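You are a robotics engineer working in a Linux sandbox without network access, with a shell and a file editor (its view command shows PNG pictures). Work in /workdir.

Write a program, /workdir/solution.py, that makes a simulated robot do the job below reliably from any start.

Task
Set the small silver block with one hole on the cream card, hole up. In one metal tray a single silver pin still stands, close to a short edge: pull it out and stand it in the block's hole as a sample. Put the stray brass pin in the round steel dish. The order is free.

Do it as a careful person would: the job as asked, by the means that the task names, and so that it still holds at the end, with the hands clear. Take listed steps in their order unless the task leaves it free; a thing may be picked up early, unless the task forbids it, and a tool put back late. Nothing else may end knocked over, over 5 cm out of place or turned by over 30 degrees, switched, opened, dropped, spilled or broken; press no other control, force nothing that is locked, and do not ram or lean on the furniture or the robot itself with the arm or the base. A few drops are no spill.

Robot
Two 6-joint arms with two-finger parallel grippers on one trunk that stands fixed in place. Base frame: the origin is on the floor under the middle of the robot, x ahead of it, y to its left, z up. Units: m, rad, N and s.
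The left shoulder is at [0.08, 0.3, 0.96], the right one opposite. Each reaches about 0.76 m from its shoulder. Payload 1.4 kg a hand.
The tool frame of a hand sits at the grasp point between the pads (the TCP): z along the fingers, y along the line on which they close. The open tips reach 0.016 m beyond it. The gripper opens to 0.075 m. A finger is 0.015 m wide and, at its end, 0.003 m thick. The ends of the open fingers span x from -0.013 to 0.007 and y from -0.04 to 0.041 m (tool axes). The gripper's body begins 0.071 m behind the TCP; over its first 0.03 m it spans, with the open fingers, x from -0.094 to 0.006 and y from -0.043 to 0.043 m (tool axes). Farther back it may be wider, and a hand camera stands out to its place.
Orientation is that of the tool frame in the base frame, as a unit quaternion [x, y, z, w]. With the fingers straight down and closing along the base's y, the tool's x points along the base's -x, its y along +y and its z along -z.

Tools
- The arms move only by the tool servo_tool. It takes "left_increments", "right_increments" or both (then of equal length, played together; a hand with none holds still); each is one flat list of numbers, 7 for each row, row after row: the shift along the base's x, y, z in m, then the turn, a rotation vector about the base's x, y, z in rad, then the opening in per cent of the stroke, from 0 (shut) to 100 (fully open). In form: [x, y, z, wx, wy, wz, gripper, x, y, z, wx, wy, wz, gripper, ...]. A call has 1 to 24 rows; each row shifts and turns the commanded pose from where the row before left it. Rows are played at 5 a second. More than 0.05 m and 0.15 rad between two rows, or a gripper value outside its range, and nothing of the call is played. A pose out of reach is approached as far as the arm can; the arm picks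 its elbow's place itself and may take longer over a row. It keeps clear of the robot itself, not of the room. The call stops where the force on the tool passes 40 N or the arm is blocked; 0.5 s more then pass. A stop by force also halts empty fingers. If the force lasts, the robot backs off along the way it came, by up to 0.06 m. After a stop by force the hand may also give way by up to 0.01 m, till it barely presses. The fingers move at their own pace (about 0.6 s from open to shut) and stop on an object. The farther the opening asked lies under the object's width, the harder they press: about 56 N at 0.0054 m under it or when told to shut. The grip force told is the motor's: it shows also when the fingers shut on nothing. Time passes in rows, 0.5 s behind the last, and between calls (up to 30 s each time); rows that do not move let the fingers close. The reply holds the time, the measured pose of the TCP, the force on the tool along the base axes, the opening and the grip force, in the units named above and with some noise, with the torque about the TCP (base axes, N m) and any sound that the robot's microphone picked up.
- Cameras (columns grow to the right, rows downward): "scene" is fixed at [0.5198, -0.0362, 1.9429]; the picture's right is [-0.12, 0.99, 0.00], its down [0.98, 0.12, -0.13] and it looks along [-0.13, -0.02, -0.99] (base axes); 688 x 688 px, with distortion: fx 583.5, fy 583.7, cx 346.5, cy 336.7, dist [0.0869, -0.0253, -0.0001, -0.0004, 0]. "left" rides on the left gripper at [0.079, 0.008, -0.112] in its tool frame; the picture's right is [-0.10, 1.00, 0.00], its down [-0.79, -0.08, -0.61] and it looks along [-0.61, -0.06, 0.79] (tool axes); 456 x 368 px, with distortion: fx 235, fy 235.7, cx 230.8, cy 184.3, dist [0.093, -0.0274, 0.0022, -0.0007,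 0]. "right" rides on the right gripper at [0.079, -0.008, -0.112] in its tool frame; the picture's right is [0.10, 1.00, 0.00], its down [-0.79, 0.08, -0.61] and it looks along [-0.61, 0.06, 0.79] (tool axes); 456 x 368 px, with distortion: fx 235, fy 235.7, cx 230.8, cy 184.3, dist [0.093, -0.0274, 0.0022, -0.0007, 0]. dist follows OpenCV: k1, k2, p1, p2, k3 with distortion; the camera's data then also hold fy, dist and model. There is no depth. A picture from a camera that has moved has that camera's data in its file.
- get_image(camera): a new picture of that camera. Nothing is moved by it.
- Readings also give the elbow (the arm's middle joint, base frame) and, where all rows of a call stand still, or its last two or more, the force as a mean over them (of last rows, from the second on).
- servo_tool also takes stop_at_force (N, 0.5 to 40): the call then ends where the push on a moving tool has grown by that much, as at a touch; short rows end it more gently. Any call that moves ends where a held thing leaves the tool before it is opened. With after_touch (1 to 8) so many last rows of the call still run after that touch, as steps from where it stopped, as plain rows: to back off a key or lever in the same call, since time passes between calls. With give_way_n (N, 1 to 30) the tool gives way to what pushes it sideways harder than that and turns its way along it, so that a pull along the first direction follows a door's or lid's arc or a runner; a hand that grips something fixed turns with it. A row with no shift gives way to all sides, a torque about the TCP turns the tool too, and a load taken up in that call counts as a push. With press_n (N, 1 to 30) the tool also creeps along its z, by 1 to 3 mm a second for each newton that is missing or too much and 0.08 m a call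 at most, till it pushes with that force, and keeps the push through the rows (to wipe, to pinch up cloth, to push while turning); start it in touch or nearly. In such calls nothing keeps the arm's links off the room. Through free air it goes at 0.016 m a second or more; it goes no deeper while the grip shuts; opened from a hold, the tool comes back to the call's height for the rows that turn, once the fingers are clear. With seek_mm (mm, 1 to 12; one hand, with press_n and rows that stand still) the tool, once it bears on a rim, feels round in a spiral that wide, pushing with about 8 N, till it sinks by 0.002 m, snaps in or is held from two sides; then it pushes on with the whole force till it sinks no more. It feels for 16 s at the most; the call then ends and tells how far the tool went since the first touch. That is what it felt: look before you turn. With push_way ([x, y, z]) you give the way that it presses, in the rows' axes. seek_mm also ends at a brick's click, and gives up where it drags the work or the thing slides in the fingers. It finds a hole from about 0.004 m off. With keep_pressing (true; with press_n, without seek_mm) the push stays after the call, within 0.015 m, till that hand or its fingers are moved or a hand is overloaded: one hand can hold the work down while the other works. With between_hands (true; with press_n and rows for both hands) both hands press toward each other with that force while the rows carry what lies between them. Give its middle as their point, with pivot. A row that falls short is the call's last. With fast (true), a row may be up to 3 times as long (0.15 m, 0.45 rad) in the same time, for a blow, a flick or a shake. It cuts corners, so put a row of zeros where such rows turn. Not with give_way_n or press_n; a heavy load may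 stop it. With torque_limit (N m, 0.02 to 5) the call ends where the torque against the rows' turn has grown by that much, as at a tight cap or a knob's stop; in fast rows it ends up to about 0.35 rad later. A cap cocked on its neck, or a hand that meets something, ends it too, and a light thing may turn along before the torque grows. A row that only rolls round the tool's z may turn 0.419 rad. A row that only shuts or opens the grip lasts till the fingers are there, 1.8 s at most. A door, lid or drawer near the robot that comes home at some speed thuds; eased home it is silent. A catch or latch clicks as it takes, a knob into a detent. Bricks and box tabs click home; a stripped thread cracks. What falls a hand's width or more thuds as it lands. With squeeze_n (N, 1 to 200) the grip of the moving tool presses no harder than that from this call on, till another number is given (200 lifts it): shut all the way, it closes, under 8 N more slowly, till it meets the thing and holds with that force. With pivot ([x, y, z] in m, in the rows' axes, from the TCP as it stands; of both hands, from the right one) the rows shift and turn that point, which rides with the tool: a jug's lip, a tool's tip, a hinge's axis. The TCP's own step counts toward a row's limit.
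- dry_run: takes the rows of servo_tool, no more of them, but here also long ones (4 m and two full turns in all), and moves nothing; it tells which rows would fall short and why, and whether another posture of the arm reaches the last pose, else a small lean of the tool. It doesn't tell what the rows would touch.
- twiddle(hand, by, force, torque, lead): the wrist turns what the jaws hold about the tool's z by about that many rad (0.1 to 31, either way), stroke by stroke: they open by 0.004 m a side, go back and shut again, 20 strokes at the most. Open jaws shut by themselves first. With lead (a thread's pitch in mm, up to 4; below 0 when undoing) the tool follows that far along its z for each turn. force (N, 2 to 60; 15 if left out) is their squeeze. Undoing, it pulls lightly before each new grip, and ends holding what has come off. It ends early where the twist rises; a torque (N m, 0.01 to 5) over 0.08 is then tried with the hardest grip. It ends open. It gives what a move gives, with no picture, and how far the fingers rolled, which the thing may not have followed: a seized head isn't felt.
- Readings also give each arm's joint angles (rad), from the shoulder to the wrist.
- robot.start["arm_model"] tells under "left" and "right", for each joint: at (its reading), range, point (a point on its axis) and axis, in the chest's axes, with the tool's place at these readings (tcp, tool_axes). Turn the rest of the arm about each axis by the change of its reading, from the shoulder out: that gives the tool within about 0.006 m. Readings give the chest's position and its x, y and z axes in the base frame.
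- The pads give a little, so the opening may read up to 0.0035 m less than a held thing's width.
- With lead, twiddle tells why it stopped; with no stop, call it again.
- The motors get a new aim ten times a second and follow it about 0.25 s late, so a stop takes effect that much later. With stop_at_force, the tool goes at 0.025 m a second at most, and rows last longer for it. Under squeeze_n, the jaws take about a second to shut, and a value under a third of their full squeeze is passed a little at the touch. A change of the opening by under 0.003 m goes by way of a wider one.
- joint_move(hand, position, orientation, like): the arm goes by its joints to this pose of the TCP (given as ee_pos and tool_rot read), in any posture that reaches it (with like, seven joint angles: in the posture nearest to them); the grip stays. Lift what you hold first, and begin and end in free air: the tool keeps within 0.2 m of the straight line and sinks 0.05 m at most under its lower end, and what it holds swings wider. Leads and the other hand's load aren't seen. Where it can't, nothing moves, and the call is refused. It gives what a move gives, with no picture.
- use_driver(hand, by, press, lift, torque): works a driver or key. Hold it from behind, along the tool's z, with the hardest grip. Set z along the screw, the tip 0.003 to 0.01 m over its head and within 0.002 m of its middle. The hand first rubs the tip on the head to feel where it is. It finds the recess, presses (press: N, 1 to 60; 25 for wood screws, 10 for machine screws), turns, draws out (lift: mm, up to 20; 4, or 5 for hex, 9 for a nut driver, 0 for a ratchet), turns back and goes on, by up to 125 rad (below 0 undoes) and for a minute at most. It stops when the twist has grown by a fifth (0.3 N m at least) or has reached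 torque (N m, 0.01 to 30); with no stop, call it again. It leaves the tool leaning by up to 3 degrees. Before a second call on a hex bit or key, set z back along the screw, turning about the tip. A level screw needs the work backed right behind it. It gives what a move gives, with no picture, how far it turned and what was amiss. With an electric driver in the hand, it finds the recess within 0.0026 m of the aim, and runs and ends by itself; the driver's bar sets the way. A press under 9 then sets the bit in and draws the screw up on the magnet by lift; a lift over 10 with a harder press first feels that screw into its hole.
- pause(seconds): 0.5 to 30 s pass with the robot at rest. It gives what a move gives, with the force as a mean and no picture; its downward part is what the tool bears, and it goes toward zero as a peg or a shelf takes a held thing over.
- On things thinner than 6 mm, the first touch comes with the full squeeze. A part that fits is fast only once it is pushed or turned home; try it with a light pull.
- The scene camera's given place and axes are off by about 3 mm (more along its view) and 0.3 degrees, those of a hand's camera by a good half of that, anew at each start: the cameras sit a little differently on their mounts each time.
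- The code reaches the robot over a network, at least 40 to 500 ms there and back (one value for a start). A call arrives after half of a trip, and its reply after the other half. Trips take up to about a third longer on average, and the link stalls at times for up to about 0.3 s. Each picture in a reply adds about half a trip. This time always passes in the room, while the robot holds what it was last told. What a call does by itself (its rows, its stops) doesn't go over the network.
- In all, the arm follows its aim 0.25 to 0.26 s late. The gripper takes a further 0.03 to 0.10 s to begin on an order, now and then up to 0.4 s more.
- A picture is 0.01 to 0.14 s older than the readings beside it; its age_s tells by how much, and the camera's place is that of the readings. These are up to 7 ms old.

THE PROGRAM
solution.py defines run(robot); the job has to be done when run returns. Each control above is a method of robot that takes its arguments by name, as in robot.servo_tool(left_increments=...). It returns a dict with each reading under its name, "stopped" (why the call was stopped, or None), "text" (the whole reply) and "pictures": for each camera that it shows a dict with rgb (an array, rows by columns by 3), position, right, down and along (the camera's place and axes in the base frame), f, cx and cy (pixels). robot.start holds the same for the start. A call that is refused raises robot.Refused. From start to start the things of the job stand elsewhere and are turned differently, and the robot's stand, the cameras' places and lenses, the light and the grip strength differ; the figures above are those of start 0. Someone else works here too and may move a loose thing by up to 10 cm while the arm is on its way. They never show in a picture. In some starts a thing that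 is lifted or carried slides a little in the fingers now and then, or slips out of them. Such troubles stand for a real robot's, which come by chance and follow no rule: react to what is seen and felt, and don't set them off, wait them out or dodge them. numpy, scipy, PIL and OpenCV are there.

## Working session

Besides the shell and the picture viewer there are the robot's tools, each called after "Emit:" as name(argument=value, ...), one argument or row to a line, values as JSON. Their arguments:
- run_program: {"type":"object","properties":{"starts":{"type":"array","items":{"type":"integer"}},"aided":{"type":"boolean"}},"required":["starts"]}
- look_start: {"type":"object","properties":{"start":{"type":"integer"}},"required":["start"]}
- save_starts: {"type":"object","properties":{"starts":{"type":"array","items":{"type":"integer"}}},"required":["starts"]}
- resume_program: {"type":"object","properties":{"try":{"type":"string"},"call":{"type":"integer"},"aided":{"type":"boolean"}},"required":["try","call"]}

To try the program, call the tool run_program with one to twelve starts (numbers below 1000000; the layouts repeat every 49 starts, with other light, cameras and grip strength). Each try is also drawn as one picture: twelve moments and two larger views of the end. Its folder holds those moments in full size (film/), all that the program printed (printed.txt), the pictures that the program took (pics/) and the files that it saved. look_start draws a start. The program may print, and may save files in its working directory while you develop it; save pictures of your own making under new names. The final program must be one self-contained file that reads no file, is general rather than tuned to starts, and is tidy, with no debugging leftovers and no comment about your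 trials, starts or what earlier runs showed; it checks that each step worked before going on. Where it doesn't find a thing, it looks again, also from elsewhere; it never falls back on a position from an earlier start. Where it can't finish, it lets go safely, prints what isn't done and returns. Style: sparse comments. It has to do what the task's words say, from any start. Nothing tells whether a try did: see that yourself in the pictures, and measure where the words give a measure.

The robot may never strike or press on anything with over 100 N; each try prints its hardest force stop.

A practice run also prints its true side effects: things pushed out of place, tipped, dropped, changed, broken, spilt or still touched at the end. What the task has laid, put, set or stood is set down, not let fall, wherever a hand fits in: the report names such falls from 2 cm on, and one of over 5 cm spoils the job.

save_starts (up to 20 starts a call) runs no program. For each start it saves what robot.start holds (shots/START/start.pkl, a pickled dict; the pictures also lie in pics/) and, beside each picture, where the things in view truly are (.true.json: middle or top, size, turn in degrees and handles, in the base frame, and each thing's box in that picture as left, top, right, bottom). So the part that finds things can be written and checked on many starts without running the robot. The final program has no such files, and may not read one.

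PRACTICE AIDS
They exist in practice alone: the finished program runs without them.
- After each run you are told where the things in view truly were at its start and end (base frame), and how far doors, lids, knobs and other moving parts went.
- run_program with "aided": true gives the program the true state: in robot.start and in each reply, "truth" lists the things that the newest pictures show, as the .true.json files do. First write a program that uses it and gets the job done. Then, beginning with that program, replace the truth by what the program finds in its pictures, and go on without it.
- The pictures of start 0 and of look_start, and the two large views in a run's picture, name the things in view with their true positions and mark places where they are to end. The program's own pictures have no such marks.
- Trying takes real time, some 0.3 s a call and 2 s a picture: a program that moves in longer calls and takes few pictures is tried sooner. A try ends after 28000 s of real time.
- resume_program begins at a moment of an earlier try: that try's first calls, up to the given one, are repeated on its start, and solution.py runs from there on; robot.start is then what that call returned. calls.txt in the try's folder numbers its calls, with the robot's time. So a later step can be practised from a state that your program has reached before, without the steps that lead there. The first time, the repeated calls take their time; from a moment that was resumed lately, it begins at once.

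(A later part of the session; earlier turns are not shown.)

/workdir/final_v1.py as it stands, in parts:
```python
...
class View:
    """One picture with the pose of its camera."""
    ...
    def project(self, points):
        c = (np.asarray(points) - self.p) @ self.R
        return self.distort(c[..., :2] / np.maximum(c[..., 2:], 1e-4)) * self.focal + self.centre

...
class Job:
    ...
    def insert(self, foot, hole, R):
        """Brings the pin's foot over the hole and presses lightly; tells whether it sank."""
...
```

Emit:
run_program(
  starts=[238,239,240,241,242,243,244,245,246,247,248,249],
)

```text
start 238: the program ran to its end; ended at 326 s after 187 calls; force stops 0; side effects: none; picture: runs/029_start238/film.png
truly, at the start (base frame, m): sample stand middle [0.437, -0.132, 0.912], turned 76.0 degrees; route card middle [0.613, -0.203, 0.9], turned 164.0 degrees; sample stand hole top [0.437, -0.132, 0.904], turned 76.0 degrees; brass pin middle [0.53, 0.056, 0.922], turned 0.0 degrees; steel dish middle [0.465, 0.309, 0.918], turned 95.0 degrees; oily pin middle [0.451, 0.308, 0.907], turned -172.0 degrees; oily pin middle [0.48, 0.31, 0.907], turned -178.0 degrees; outfeed pin tray middle [0.55, 0.026, 0.909], turned -90.0 degrees
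truly, at the end (base frame, m): sample stand middle [0.611, -0.202, 0.912], turned -15.0 degrees; route card middle [0.613, -0.203, 0.9], turned 164.0 degrees; marked pin middle [0.61, -0.201, 0.924], turned 133.0 degrees; sample stand hole top [0.611, -0.202, 0.904], turned -15.0 degrees; brass pin middle [0.468, 0.311, 0.907], turned -178.0 degrees; steel dish middle [0.466, 0.31, 0.918], turned 97.0 degrees; oily pin middle [0.452, 0.308, 0.907], turned -170.0 degrees; oily pin middle [0.481, 0.313, 0.907], turned -175.0 degrees

start 239: the program ran to its end; ended at 231 s after 133 calls; force stops 0; side effects: none; picture: runs/029_start239/film.png
truly, at the start (base frame, m): sample stand middle [0.502, -0.34, 0.912], turned 72.0 degrees; route card middle [0.53, -0.165, 0.9], turned 157.0 degrees; marked pin middle [0.501, -0.054, 0.923], turned -131.0 degrees; sample stand hole top [0.502, -0.34, 0.904], turned 72.0 degrees; brass pin middle [0.516, 0.05, 0.922], turned 0.0 degrees; steel dish middle [0.511, 0.29, 0.918], turned -173.0 degrees; oily pin middle [0.509, 0.305, 0.907], turned -86.0 degrees; oily pin middle [0.513, 0.276, 0.907], turned -80.0 degrees
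truly, at the end (base frame, m): sample stand middle [0.529, -0.166, 0.912], turned -22.0 degrees; route card middle [0.53, -0.165, 0.9], turned 157.0 degrees; marked pin middle [0.529, -0.166, 0.924], turned 102.0 degrees; sample stand hole top [0.529, -0.166, 0.904], turned -22.0 degrees; brass pin middle [0.512, 0.292, 0.907], turned 89.0 degrees; steel dish middle [0.511, 0.29, 0.918], turned -173.0 degrees; oily pin middle [0.509, 0.305, 0.907], turned -86.0 degrees; oily pin middle [0.513, 0.276, 0.907], turned -80.0 degrees

start 240: the program ran to its end; ended at 241 s after 138 calls; force stops 0; side effects: none; picture: runs/029_start240/film.png
truly, at the start (base frame, m): sample stand middle [0.414, -0.282, 0.912], turned -105.0 degrees; route card middle [0.605, -0.161, 0.9], turned 10.0 degrees; marked pin middle [0.515, -0.059, 0.923], turned -131.0 degrees; sample stand hole top [0.414, -0.282, 0.904], turned -105.0 degrees; brass pin middle [0.53, 0.045, 0.922], turned 0.0 degrees; steel dish middle [0.537, 0.255, 0.918], turned 134.0 degrees; oily pin middle [0.527, 0.245, 0.907], turned -133.0 degrees; oily pin middle [0.548, 0.265, 0.907], turned -139.0 degrees; outfeed pin tray middle [0.55, 0.015, 0.909], turned -90.0 degrees
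truly, at the end (base frame, m): sample stand middle [0.605, -0.164, 0.912], turned -170.0 degrees; route card middle [0.605, -0.161, 0.9], turned 10.0 degrees; marked pin middle [0.604, -0.163, 0.924], turned 140.0 degrees; sample stand hole top [0.605, -0.164, 0.904], turned -170.0 degrees; brass pin middle [0.541, 0.258, 0.907], turned -137.0 degrees; steel dish middle [0.537, 0.255, 0.918], turned 134.0 degrees

start 241: the program ran to its end; ended at 258 s after 126 calls; force stops 0; side effects: none; picture: runs/029_start241/film.png
truly, at the start (base frame, m): sample stand middle [0.405, -0.249, 0.912], turned -141.0 degrees; route card middle [0.574, -0.198, 0.9], turned 89.0 degrees; sample stand hole top [0.405, -0.249, 0.904], turned -141.0 degrees; brass pin middle [0.53, 0.049, 0.922], turned 0.0 degrees; steel dish middle [0.615, 0.324, 0.918], turned 91.0 degrees; oily pin middle [0.601, 0.324, 0.907], turned -176.0 degrees; oily pin middle [0.63, 0.324, 0.907], turned 178.0 degrees; outfeed pin tray middle [0.55, 0.019, 0.909], turned -90.0 degrees
truly, at the end (base frame, m): sample stand middle [0.577, -0.198, 0.912], turned -92.0 degrees; route card middle [0.574, -0.198, 0.9], turned 89.0 degrees; marked pin middle [0.576, -0.199, 0.924], turned -101.0 degrees; sample stand hole top [0.577, -0.198, 0.904], turned -92.0 degrees; brass pin middle [0.617, 0.325, 0.907], turned 1.0 degrees; steel dish middle [0.615, 0.324, 0.918], turned 91.0 degrees

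start 242: the program ran to its end; ended at 339 s after 159 calls; force stops 0; side effects: none; picture: runs/029_start242/film.png
truly, at the start (base frame, m): sample stand middle [0.647, -0.298, 0.912], turned -135.0 degrees; route card middle [0.465, -0.219, 0.9], turned 14.0 degrees; marked pin middle [0.515, -0.12, 0.923], turned -131.0 degrees; sample stand hole top [0.647, -0.298, 0.904], turned -135.0 degrees; brass pin middle [0.53, -0.016, 0.922], turned 0.0 degrees; steel dish middle [0.436, 0.129, 0.918], turned 16.0 degrees; oily pin middle [0.432, 0.143, 0.907], turned 108.0 degrees; oily pin middle [0.44, 0.115, 0.907], turned 103.0 degrees; outfeed pin tray middle [0.55, -0.046, 0.909], turned -90.0 degrees; vee block middle [0.69, 0.484, 0.914], turned -90.0 degrees
truly, at the end (base frame, m): sample stand middle [0.469, -0.223, 0.912], turned -166.0 degrees; route card middle [0.465, -0.219, 0.9], turned 14.0 degrees; marked pin middle [0.469, -0.222, 0.924], turned 179.0 degrees; sample stand hole top [0.469, -0.223, 0.904], turned -166.0 degrees; brass pin middle [0.436, 0.128, 0.907], turned 109.0 degrees; steel dish middle [0.436, 0.129, 0.918], turned 15.0 degrees
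Trouble: the right hand has lost its hold.

start 243: the program ran to its end; ended at 231 s after 134 calls; force stops 0; side effects: none; picture: runs/029_start243/film.png
truly, at the start (base frame, m): sample stand middle [0.508, -0.335, 0.912], turned -25.0 degrees; route card middle [0.617, -0.221, 0.9], turned -159.0 degrees; marked pin middle [0.515, -0.036, 0.923], turned -131.0 degrees; sample stand hole top [0.508, -0.335, 0.904], turned -25.0 degrees; brass pin middle [0.53, 0.068, 0.922], turned 0.0 degrees; steel dish middle [0.538, 0.261, 0.918], turned -175.0 degrees; oily pin middle [0.537, 0.276, 0.907], turned -88.0 degrees; oily pin middle [0.539, 0.247, 0.907], turned -82.0 degrees; outfeed pin tray middle [0.55, 0.038, 0.909], turned -90.0 degrees
truly, at the end (base frame, m): sample stand middle [0.616, -0.226, 0.912], turned 21.0 degrees; route card middle [0.617, -0.221, 0.9], turned -159.0 degrees; marked pin middle [0.616, -0.227, 0.924], turned -121.0 degrees; sample stand hole top [0.616, -0.226, 0.904], turned 21.0 degrees; brass pin middle [0.54, 0.261, 0.907], turned 93.0 degrees; steel dish middle [0.538, 0.261, 0.918], turned -175.0 degrees; oily pin middle [0.537, 0.276, 0.907], turned -88.0 degrees

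start 244: the program ran to its end; ended at 272 s after 138 calls; force stops 0; side effects: none; picture: runs/029_start244/film.png
truly, at the start (base frame, m): sample stand middle [0.513, -0.279, 0.912], turned 174.0 degrees; route card middle [0.687, -0.145, 0.9], turned 167.0 degrees; marked pin middle [0.565, -0.034, 0.923], turned -131.0 degrees; sample stand hole top [0.513, -0.279, 0.904], turned 174.0 degrees; brass pin middle [0.58, 0.07, 0.922], turned 0.0 degrees; steel dish middle [0.642, 0.303, 0.918], turned -104.0 degrees; oily pin middle [0.627, 0.307, 0.907], turned -17.0 degrees; oily pin middle [0.656, 0.3, 0.907], turned -11.0 degrees; outfeed pin tray middle [0.6, 0.04, 0.909], turned -90.0 degrees
truly, at the end (base frame, m): sample stand middle [0.69, -0.148, 0.912], turned -167.0 degrees; route card middle [0.687, -0.145, 0.9], turned 167.0 degrees; marked pin middle [0.69, -0.148, 0.924], turned -136.0 degrees; sample stand hole top [0.69, -0.148, 0.904], turned -167.0 degrees; brass pin middle [0.645, 0.304, 0.907], turned -17.0 degrees; steel dish middle [0.642, 0.303, 0.918], turned -104.0 degrees

start 245: the program ran to its end; ended at 230 s after 131 calls; force stops 0; side effects: none; picture: runs/029_start245/film.png
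truly, at the start (base frame, m): sample stand middle [0.615, -0.342, 0.912], turned -55.0 degrees; route card middle [0.484, -0.268, 0.9], turned -165.0 degrees; sample stand hole top [0.615, -0.342, 0.904], turned -55.0 degrees; brass pin middle [0.53, -0.012, 0.922], turned 0.0 degrees; steel dish middle [0.52, 0.211, 0.918], turned 27.0 degrees; oily pin middle [0.514, 0.224, 0.907], turned 119.0 degrees; oily pin middle [0.527, 0.198, 0.907], turned 114.0 degrees; outfeed pin tray middle [0.55, -0.042, 0.909], turned -90.0 degrees; vee block middle [0.69, 0.488, 0.914], turned -90.0 degrees
truly, at the end (base frame, m): sample stand middle [0.482, -0.267, 0.912], turned 15.0 degrees; route card middle [0.484, -0.268, 0.9], turned -165.0 degrees; sample stand hole top [0.482, -0.267, 0.904], turned 15.0 degrees; brass pin middle [0.519, 0.208, 0.907], turned 114.0 degrees; steel dish middle [0.52, 0.211, 0.918], turned 27.0 degrees

start 246: the program ran to its end; ended at 337 s after 202 calls; force stops 0; side effects: none; picture: runs/029_start246/film.png
truly, at the start (base frame, m): sample stand middle [0.508, -0.438, 0.912], turned 154.0 degrees; route card middle [0.685, -0.305, 0.9], turned -148.0 degrees; marked pin middle [0.565, -0.135, 0.923], turned -131.0 degrees; sample stand hole top [0.508, -0.438, 0.904], turned 154.0 degrees; brass pin middle [0.58, -0.031, 0.922], turned 0.0 degrees; steel dish middle [0.679, 0.177, 0.918], turned 4.0 degrees; oily pin middle [0.678, 0.191, 0.907], turned 97.0 degrees; oily pin middle [0.68, 0.162, 0.907], turned 91.0 degrees
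truly, at the end (base frame, m): sample stand middle [0.685, -0.312, 0.912], turned 180.0 degrees; route card middle [0.685, -0.305, 0.9], turned -148.0 degrees; marked pin middle [0.685, -0.312, 0.924], turned -141.0 degrees; sample stand hole top [0.685, -0.312, 0.904], turned 180.0 degrees; brass pin middle [0.682, 0.179, 0.907], turned 96.0 degrees; steel dish middle [0.679, 0.177, 0.918], turned 4.0 degrees
truly, parts that move: start button slides from 0 (shut) to 4 (open) mm: -0 at the start, -0 to -0 on the way, -0 at the end; focus button slides from 0 (shut) to 4 (open) mm: -0 at the start, -0 to -0 on the way, -0 at the end; laser switch turns from 0 (shut) to 90 (open) degrees: 90 at the start, 90 to 90 on the way, 90 at the end
Trouble: the right hand has lost its hold.
Trouble: the block is not where it was.

start 247: the program ran to its end; ended at 229 s after 133 calls; force stops 0; side effects: none; picture: runs/029_start247/film.png
truly, at the start (base frame, m): sample stand middle [0.506, -0.316, 0.912], turned 72.0 degrees; route card middle [0.617, -0.192, 0.9], turned -79.0 degrees; marked pin middle [0.473, -0.004, 0.923], turned -131.0 degrees; sample stand hole top [0.506, -0.316, 0.904], turned 72.0 degrees; brass pin middle [0.488, 0.1, 0.922], turned 0.0 degrees; steel dish middle [0.468, 0.252, 0.918], turned -119.0 degrees; oily pin middle [0.455, 0.259, 0.907], turned -32.0 degrees; oily pin middle [0.48, 0.245, 0.907], turned -26.0 degrees; outfeed pin tray middle [0.508, 0.07, 0.909], turned -90.0 degrees
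truly, at the end (base frame, m): sample stand middle [0.617, -0.201, 0.912], turned 99.0 degrees; route card middle [0.617, -0.192, 0.9], turned -79.0 degrees; marked pin middle [0.617, -0.2, 0.924], turned -140.0 degrees; sample stand hole top [0.617, -0.201, 0.904], turned 99.0 degrees; brass pin middle [0.469, 0.248, 0.907], turned -32.0 degrees; steel dish middle [0.468, 0.25, 0.918], turned -120.0 degrees; oily pin middle [0.455, 0.258, 0.907], turned -33.0 degrees; oily pin middle [0.48, 0.244, 0.907], turned -27.0 degrees
truly, parts that move: start button slides from 0 (shut) to 4 (open) mm: -0 at the start, -0 to -0 on the way, -0 at the end

start 248: the program ran to its end; ended at 262 s after 147 calls; force stops 0; side effects: none; picture: runs/029_start248/film.png
truly, at the start (base frame, m): sample stand middle [0.498, -0.278, 0.912], turned -169.0 degrees; route card middle [0.661, -0.197, 0.9], turned 145.0 degrees; sample stand hole top [0.498, -0.278, 0.904], turned -169.0 degrees; brass pin middle [0.569, 0.1, 0.922], turned 0.0 degrees; steel dish middle [0.544, 0.309, 0.918], turned -44.0 degrees; oily pin middle [0.533, 0.298, 0.907], turned 43.0 degrees; oily pin middle [0.554, 0.319, 0.907], turned 49.0 degrees; outfeed pin tray middle [0.589, 0.07, 0.909], turned -90.0 degrees
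truly, at the end (base frame, m): sample stand middle [0.663, -0.203, 0.912], turned -171.0 degrees; route card middle [0.661, -0.197, 0.9], turned 145.0 degrees; marked pin middle [0.663, -0.203, 0.924], turned -163.0 degrees; sample stand hole top [0.663, -0.203, 0.904], turned -171.0 degrees; brass pin middle [0.545, 0.312, 0.907], turned -132.0 degrees; steel dish middle [0.544, 0.309, 0.918], turned -44.0 degrees; oily pin middle [0.533, 0.298, 0.907], turned 43.0 degrees; oily pin middle [0.554, 0.319, 0.907], turned 49.0 degrees
Trouble: the right hand has lost its hold.

start 249: the program ran to its end; ended at 257 s after 136 calls; force stops 0; side effects: none; picture: runs/029_start249/film.png
truly, at the start (base frame, m): sample stand middle [0.406, -0.155, 0.912], turned 154.0 degrees; route card middle [0.552, -0.17, 0.9], turned -89.0 degrees; marked pin middle [0.554, -0.004, 0.923], turned -131.0 degrees; sample stand hole top [0.406, -0.155, 0.904], turned 154.0 degrees; brass pin middle [0.569, 0.1, 0.922], turned 0.0 degrees; steel dish middle [0.446, 0.202, 0.918], turned -179.0 degrees; oily pin middle [0.446, 0.217, 0.907], turned -92.0 degrees; oily pin middle [0.446, 0.188, 0.907], turned -86.0 degrees; outfeed pin tray middle [0.589, 0.07, 0.909], turned -90.0 degrees
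truly, at the end (base frame, m): sample stand middle [0.55, -0.169, 0.912], turned 91.0 degrees; route card middle [0.552, -0.17, 0.9], turned -89.0 degrees; marked pin middle [0.55, -0.169, 0.924], turned 158.0 degrees; sample stand hole top [0.55, -0.169, 0.904], turned 91.0 degrees; brass pin middle [0.447, 0.2, 0.907], turned -85.0 degrees; steel dish middle [0.447, 0.201, 0.918], turned -178.0 degrees; oily pin middle [0.447, 0.216, 0.907], turned -92.0 degrees; oily pin middle [0.449, 0.186, 0.907], turned -83.0 degrees
```

View /workdir/runs/029_start245/film.png

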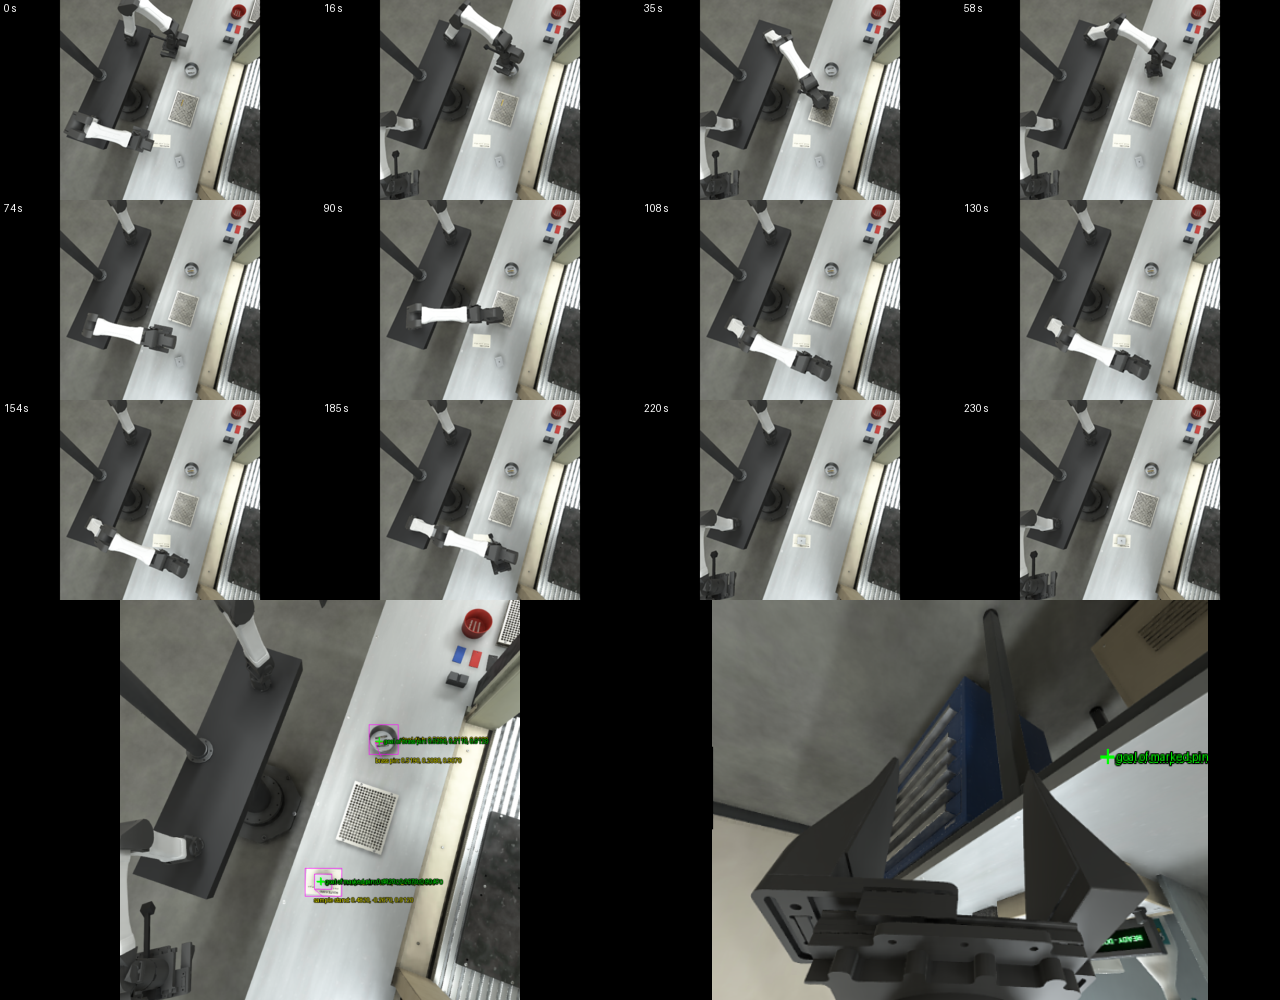

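```bash
cd /workdir && ls runs/029_start242 runs/029_start242/film; for s in 242 246 248; do echo == $s; cat runs/029_start$s/printed.txt; grep -n -i "stop\|left the\|slip\|thud" runs/029_start$s/calls.txt | cut -c1-250; done; tail -50 runs/029_start242/calls.txt | cut -c1-200; ls runs/029_start245/pics | tail -8
```

```text
runs/029_start242:
calls.txt
film
film.png
pics
printed.txt
solution.py

runs/029_start242/film:
00_0s.png
01_24s.png
02_45s.png
03_70s.png
04_93s.png
05_114s.png
06_133s.png
07_168s.png
08_211s.png
09_256s.png
10_303s.png
11_339s.png
== 242
Trouble: the right hand has lost its hold.
== 246
Trouble: the right hand has lost its hold.
Trouble: the block is not where it was.
== 248
Trouble: the right hand has lost its hold.
110 216.9 s get_image
111 223.9 s servo_tool
112 224.4 s get_image
113 227.9 s servo_tool
114 231.4 s servo_tool
115 235.0 s servo_tool
116 237.7 s servo_tool
117 240.3 s servo_tool
118 241.7 s servo_tool
119 245.0 s servo_tool
120 247.7 s servo_tool
121 248.9 s servo_tool
122 250.6 s servo_tool
123 256.0 s servo_tool
124 256.4 s get_image
125 263.5 s servo_tool
126 264.0 s get_image
127 267.2 s servo_tool
128 270.6 s servo_tool
129 273.2 s servo_tool
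130 275.9 s servo_tool
131 278.5 s servo_tool
132 282.1 s servo_tool
133 284.8 s servo_tool
134 286.2 s servo_tool
135 289.4 s servo_tool
136 291.5 s servo_tool
137 293.3 s servo_tool
138 295.2 s servo_tool
139 297.1 s servo_tool
140 298.9 s servo_tool
141 300.8 s servo_tool
142 302.6 s servo_tool
143 304.5 s servo_tool
144 306.5 s servo_tool
145 309.7 s servo_tool
146 311.0 s servo_tool
147 312.2 s servo_tool
148 313.4 s servo_tool
149 314.7 s servo_tool
150 316.5 s servo_tool
151 318.0 s servo_tool
152 321.0 s servo_tool
153 322.2 s servo_tool
154 327.1 s servo_tool
155 327.5 s get_image
156 333.4 s servo_tool
157 334.0 s get_image
158 338.8 s servo_tool
159 339.1 s get_image
126_right.json
126_right.png
156_scene.json
156_scene.png
158_right.json
158_right.png
160_scene.json
160_scene.png
```

```bash
cd /workdir && cat > tmp/ends.py <<'E'
import sys, glob, re
from PIL import Image, ImageDraw
run=sys.argv[1]
ds=sorted(glob.glob(f'/workdir/runs/{run}_start*'))
W,H=342,276
out=Image.new('RGB',(4*W,((len(ds)+3)//4)*H))
for k,d in enumerate(ds):
    f=sorted(glob.glob(d+'/pics/*_right.png'))[-1]
    im=Image.open(f).convert('RGB').crop((114,80,342,264)).resize((W,H),Image.LANCZOS)
    ImageDraw.Draw(im).text((4,4),d.split('start')[-1],fill=(255,0,0))
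    out.paste(im,((k%4)*W,(k//4)*H))
out.save('/workdir/tmp/ends_%s.png'%run)
E
python tmp/ends.py 029; for s in 242 246 248; do echo == $s; ls runs/029_start$s/pics | grep png | tr '\n' ' '; echo; done
```

```text
== 242
000_left.png 000_right.png 000_scene.png 006_scene.png 009_left.png 011_left.png 014_left.png 016_left.png 019_left.png 023_left.png 039_left.png 040_left.png 059_scene.png 062_right.png 064_right.png 067_right.png 069_right.png 072_right.png 076_right.png 078_right.png 084_right.png 089_right.png 091_right.png 100_right.png 103_right.png 105_right.png 107_right.png 110_right.png 112_right.png 114_right.png 117_right.png 119_right.png 121_right.png 124_right.png 135_right.png 138_scene.png 140_right.png 154_scene.png 156_right.png 189_scene.png 191_right.png 193_scene.png 
== 246
000_left.png 000_right.png 000_scene.png 006_scene.png 009_left.png 011_left.png 013_left.png 017_left.png 019_left.png 020_left.png 036_left.png 053_scene.png 056_right.png 057_right.png 059_right.png 060_right.png 063_right.png 065_right.png 068_right.png 070_right.png 072_right.png 078_right.png 080_right.png 084_right.png 094_right.png 097_right.png 099_right.png 101_right.png 104_right.png 106_right.png 108_right.png 111_right.png 113_right.png 115_right.png 118_right.png 127_right.png 132_right.png 134_right.png 144_right.png 145_right.png 147_right.png 150_right.png 152_right.png 154_right.png 157_right.png 159_right.png 161_right.png 163_right.png 166_right.png 168_right.png 169_right.png 171_right.png 173_right.png 175_right.png 185_right.png 187_scene.png 189_right.png 203_scene.png 205_right.png 233_scene.png 235_right.png 236_right.png 238_scene.png 
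== 248
000_left.png 000_right.png 000_scene.png 006_scene.png 009_left.png 011_left.png 014_left.png 016_left.png 017_left.png 020_left.png 024_left.png 039_left.png 040_left.png 053_scene.png 056_right.png 058_right.png 060_right.png 063_right.png 065_right.png 069_right.png 072_right.png 074_right.png 080_right.png 084_right.png 086_right.png 097_right.png 100_right.png 102_right.png 104_right.png 107_right.png 109_right.png 111_right.png 114_right.png 125_right.png 127_scene.png 129_right.png 145_scene.png 147_right.png 174_scene.png 176_right.png 178_scene.png 
```

View /workdir/tmp/ends_029.png

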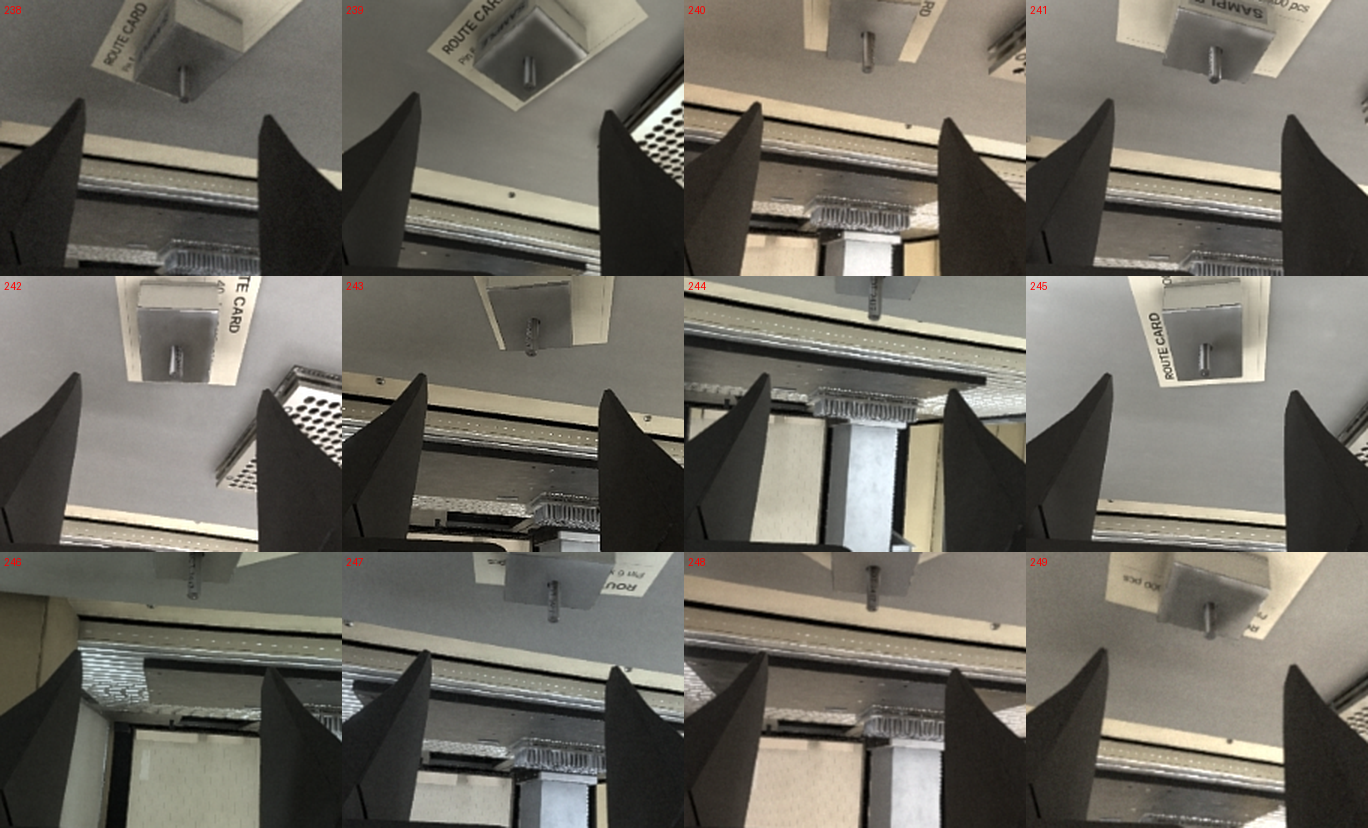

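```bash
cd /workdir && cat > tmp/slips.py <<'E'
import sys, json, numpy as np
sys.path.insert(0,'/workdir')
import final_v1 as S
from PIL import Image, ImageDraw
rows=[(242,['138_scene','154_scene','156_right','193_scene'],(0.56,-0.26)),(246,['187_scene','203_scene','205_right','238_scene'],(0.6,-0.37)),(248,['127_scene','145_scene','147_right','178_scene'],(0.58,-0.24)),
 (246,['053_scene','127_right','132_right','185_right'],(0.6,-0.37))]
out=Image.new('RGB',(4*330,len(rows)*300))
for r,(s,names,c) in enumerate(rows):
    for k,n in enumerate(names):
        f=f'/workdir/runs/029_start{s}/pics/{n}'
        im=Image.open(f+'.png').convert('RGB')
        if 'scene' in n:
            d=json.load(open(f+'.json')); d['rgb']=np.array(im)
            u,v=S.View(d).project(np.array([*c,0.91]))
            im=im.crop((int(u-110),int(v-100),int(u+110),int(v+100)))
        im=im.resize((330,300),Image.LANCZOS)
        ImageDraw.Draw(im).text((4,4),f'{s} {n}',fill=(255,0,0))
        out.paste(im,(k*330,r*300))
out.save('/workdir/tmp/slips.png')
E
python tmp/slips.py; sed -n '145,202p' runs/029_start246/calls.txt | tr '\n' ';'; echo; sed -n '92,147p' runs/029_start248/calls.txt | tr '\n' ';'
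```

```text
145 221.4 s servo_tool;146 221.7 s get_image;147 224.7 s servo_tool;148 227.6 s servo_tool;149 230.6 s servo_tool;150 231.4 s servo_tool;151 232.5 s servo_tool;152 234.8 s servo_tool;153 236.4 s servo_tool;154 236.7 s get_image;155 240.3 s servo_tool;156 240.4 s get_image;157 245.7 s servo_tool;158 245.9 s get_image;159 248.4 s servo_tool;160 251.6 s servo_tool;161 255.0 s servo_tool;162 256.3 s servo_tool;163 259.3 s servo_tool;164 261.1 s servo_tool;165 262.6 s servo_tool;166 263.6 s servo_tool;167 265.4 s servo_tool;168 266.4 s servo_tool;169 270.2 s servo_tool;170 270.2 s get_image;171 275.9 s servo_tool;172 276.1 s get_image;173 279.0 s servo_tool;174 282.1 s servo_tool;175 285.5 s servo_tool;176 286.7 s servo_tool;177 289.6 s servo_tool;178 291.4 s servo_tool;179 293.0 s servo_tool;180 294.7 s servo_tool;181 296.2 s servo_tool;182 297.8 s servo_tool;183 299.4 s servo_tool;184 300.9 s servo_tool;185 302.5 s servo_tool;186 304.3 s servo_tool;187 307.2 s servo_tool;188 308.2 s servo_tool;189 309.2 s servo_tool;190 310.1 s servo_tool;191 311.1 s servo_tool;192 312.7 s servo_tool;193 313.9 s servo_tool;194 316.8 s servo_tool;195 318.1 s servo_tool;196 323.3 s servo_tool;197 323.4 s get_image;198 330.6 s servo_tool;199 330.8 s get_image;200 331.1 s get_image;201 336.8 s servo_tool;202 336.9 s get_image;
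92 144.1 s get_image;93 146.9 s servo_tool;94 149.9 s servo_tool;95 152.8 s servo_tool;96 155.6 s servo_tool;97 156.3 s servo_tool;98 157.5 s servo_tool;99 159.9 s servo_tool;100 161.8 s servo_tool;101 162.1 s get_image;102 166.1 s servo_tool;103 166.1 s get_image;104 172.0 s servo_tool;105 172.3 s get_image;106 174.7 s servo_tool;107 177.8 s servo_tool;108 181.2 s servo_tool;109 182.9 s servo_tool;110 185.8 s servo_tool;111 187.6 s servo_tool;112 189.1 s servo_tool;113 190.8 s servo_tool;114 191.7 s servo_tool;115 193.7 s servo_tool;116 194.9 s servo_tool;117 199.2 s servo_tool;118 199.3 s get_image;119 205.5 s servo_tool;120 205.7 s get_image;121 208.3 s servo_tool;122 211.5 s servo_tool;123 214.8 s servo_tool;124 216.0 s servo_tool;125 218.9 s servo_tool;126 220.7 s servo_tool;127 222.3 s servo_tool;128 223.8 s servo_tool;129 225.4 s servo_tool;130 226.9 s servo_tool;131 228.6 s servo_tool;132 230.4 s servo_tool;133 233.3 s servo_tool;134 234.3 s servo_tool;135 235.2 s servo_tool;136 236.2 s servo_tool;137 237.1 s servo_tool;138 238.7 s servo_tool;139 239.8 s servo_tool;140 242.6 s servo_tool;141 243.8 s servo_tool;142 249.2 s servo_tool;143 249.2 s get_image;144 255.9 s servo_tool;145 256.1 s get_image;146 261.6 s servo_tool;147 261.6 s get_image;
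```

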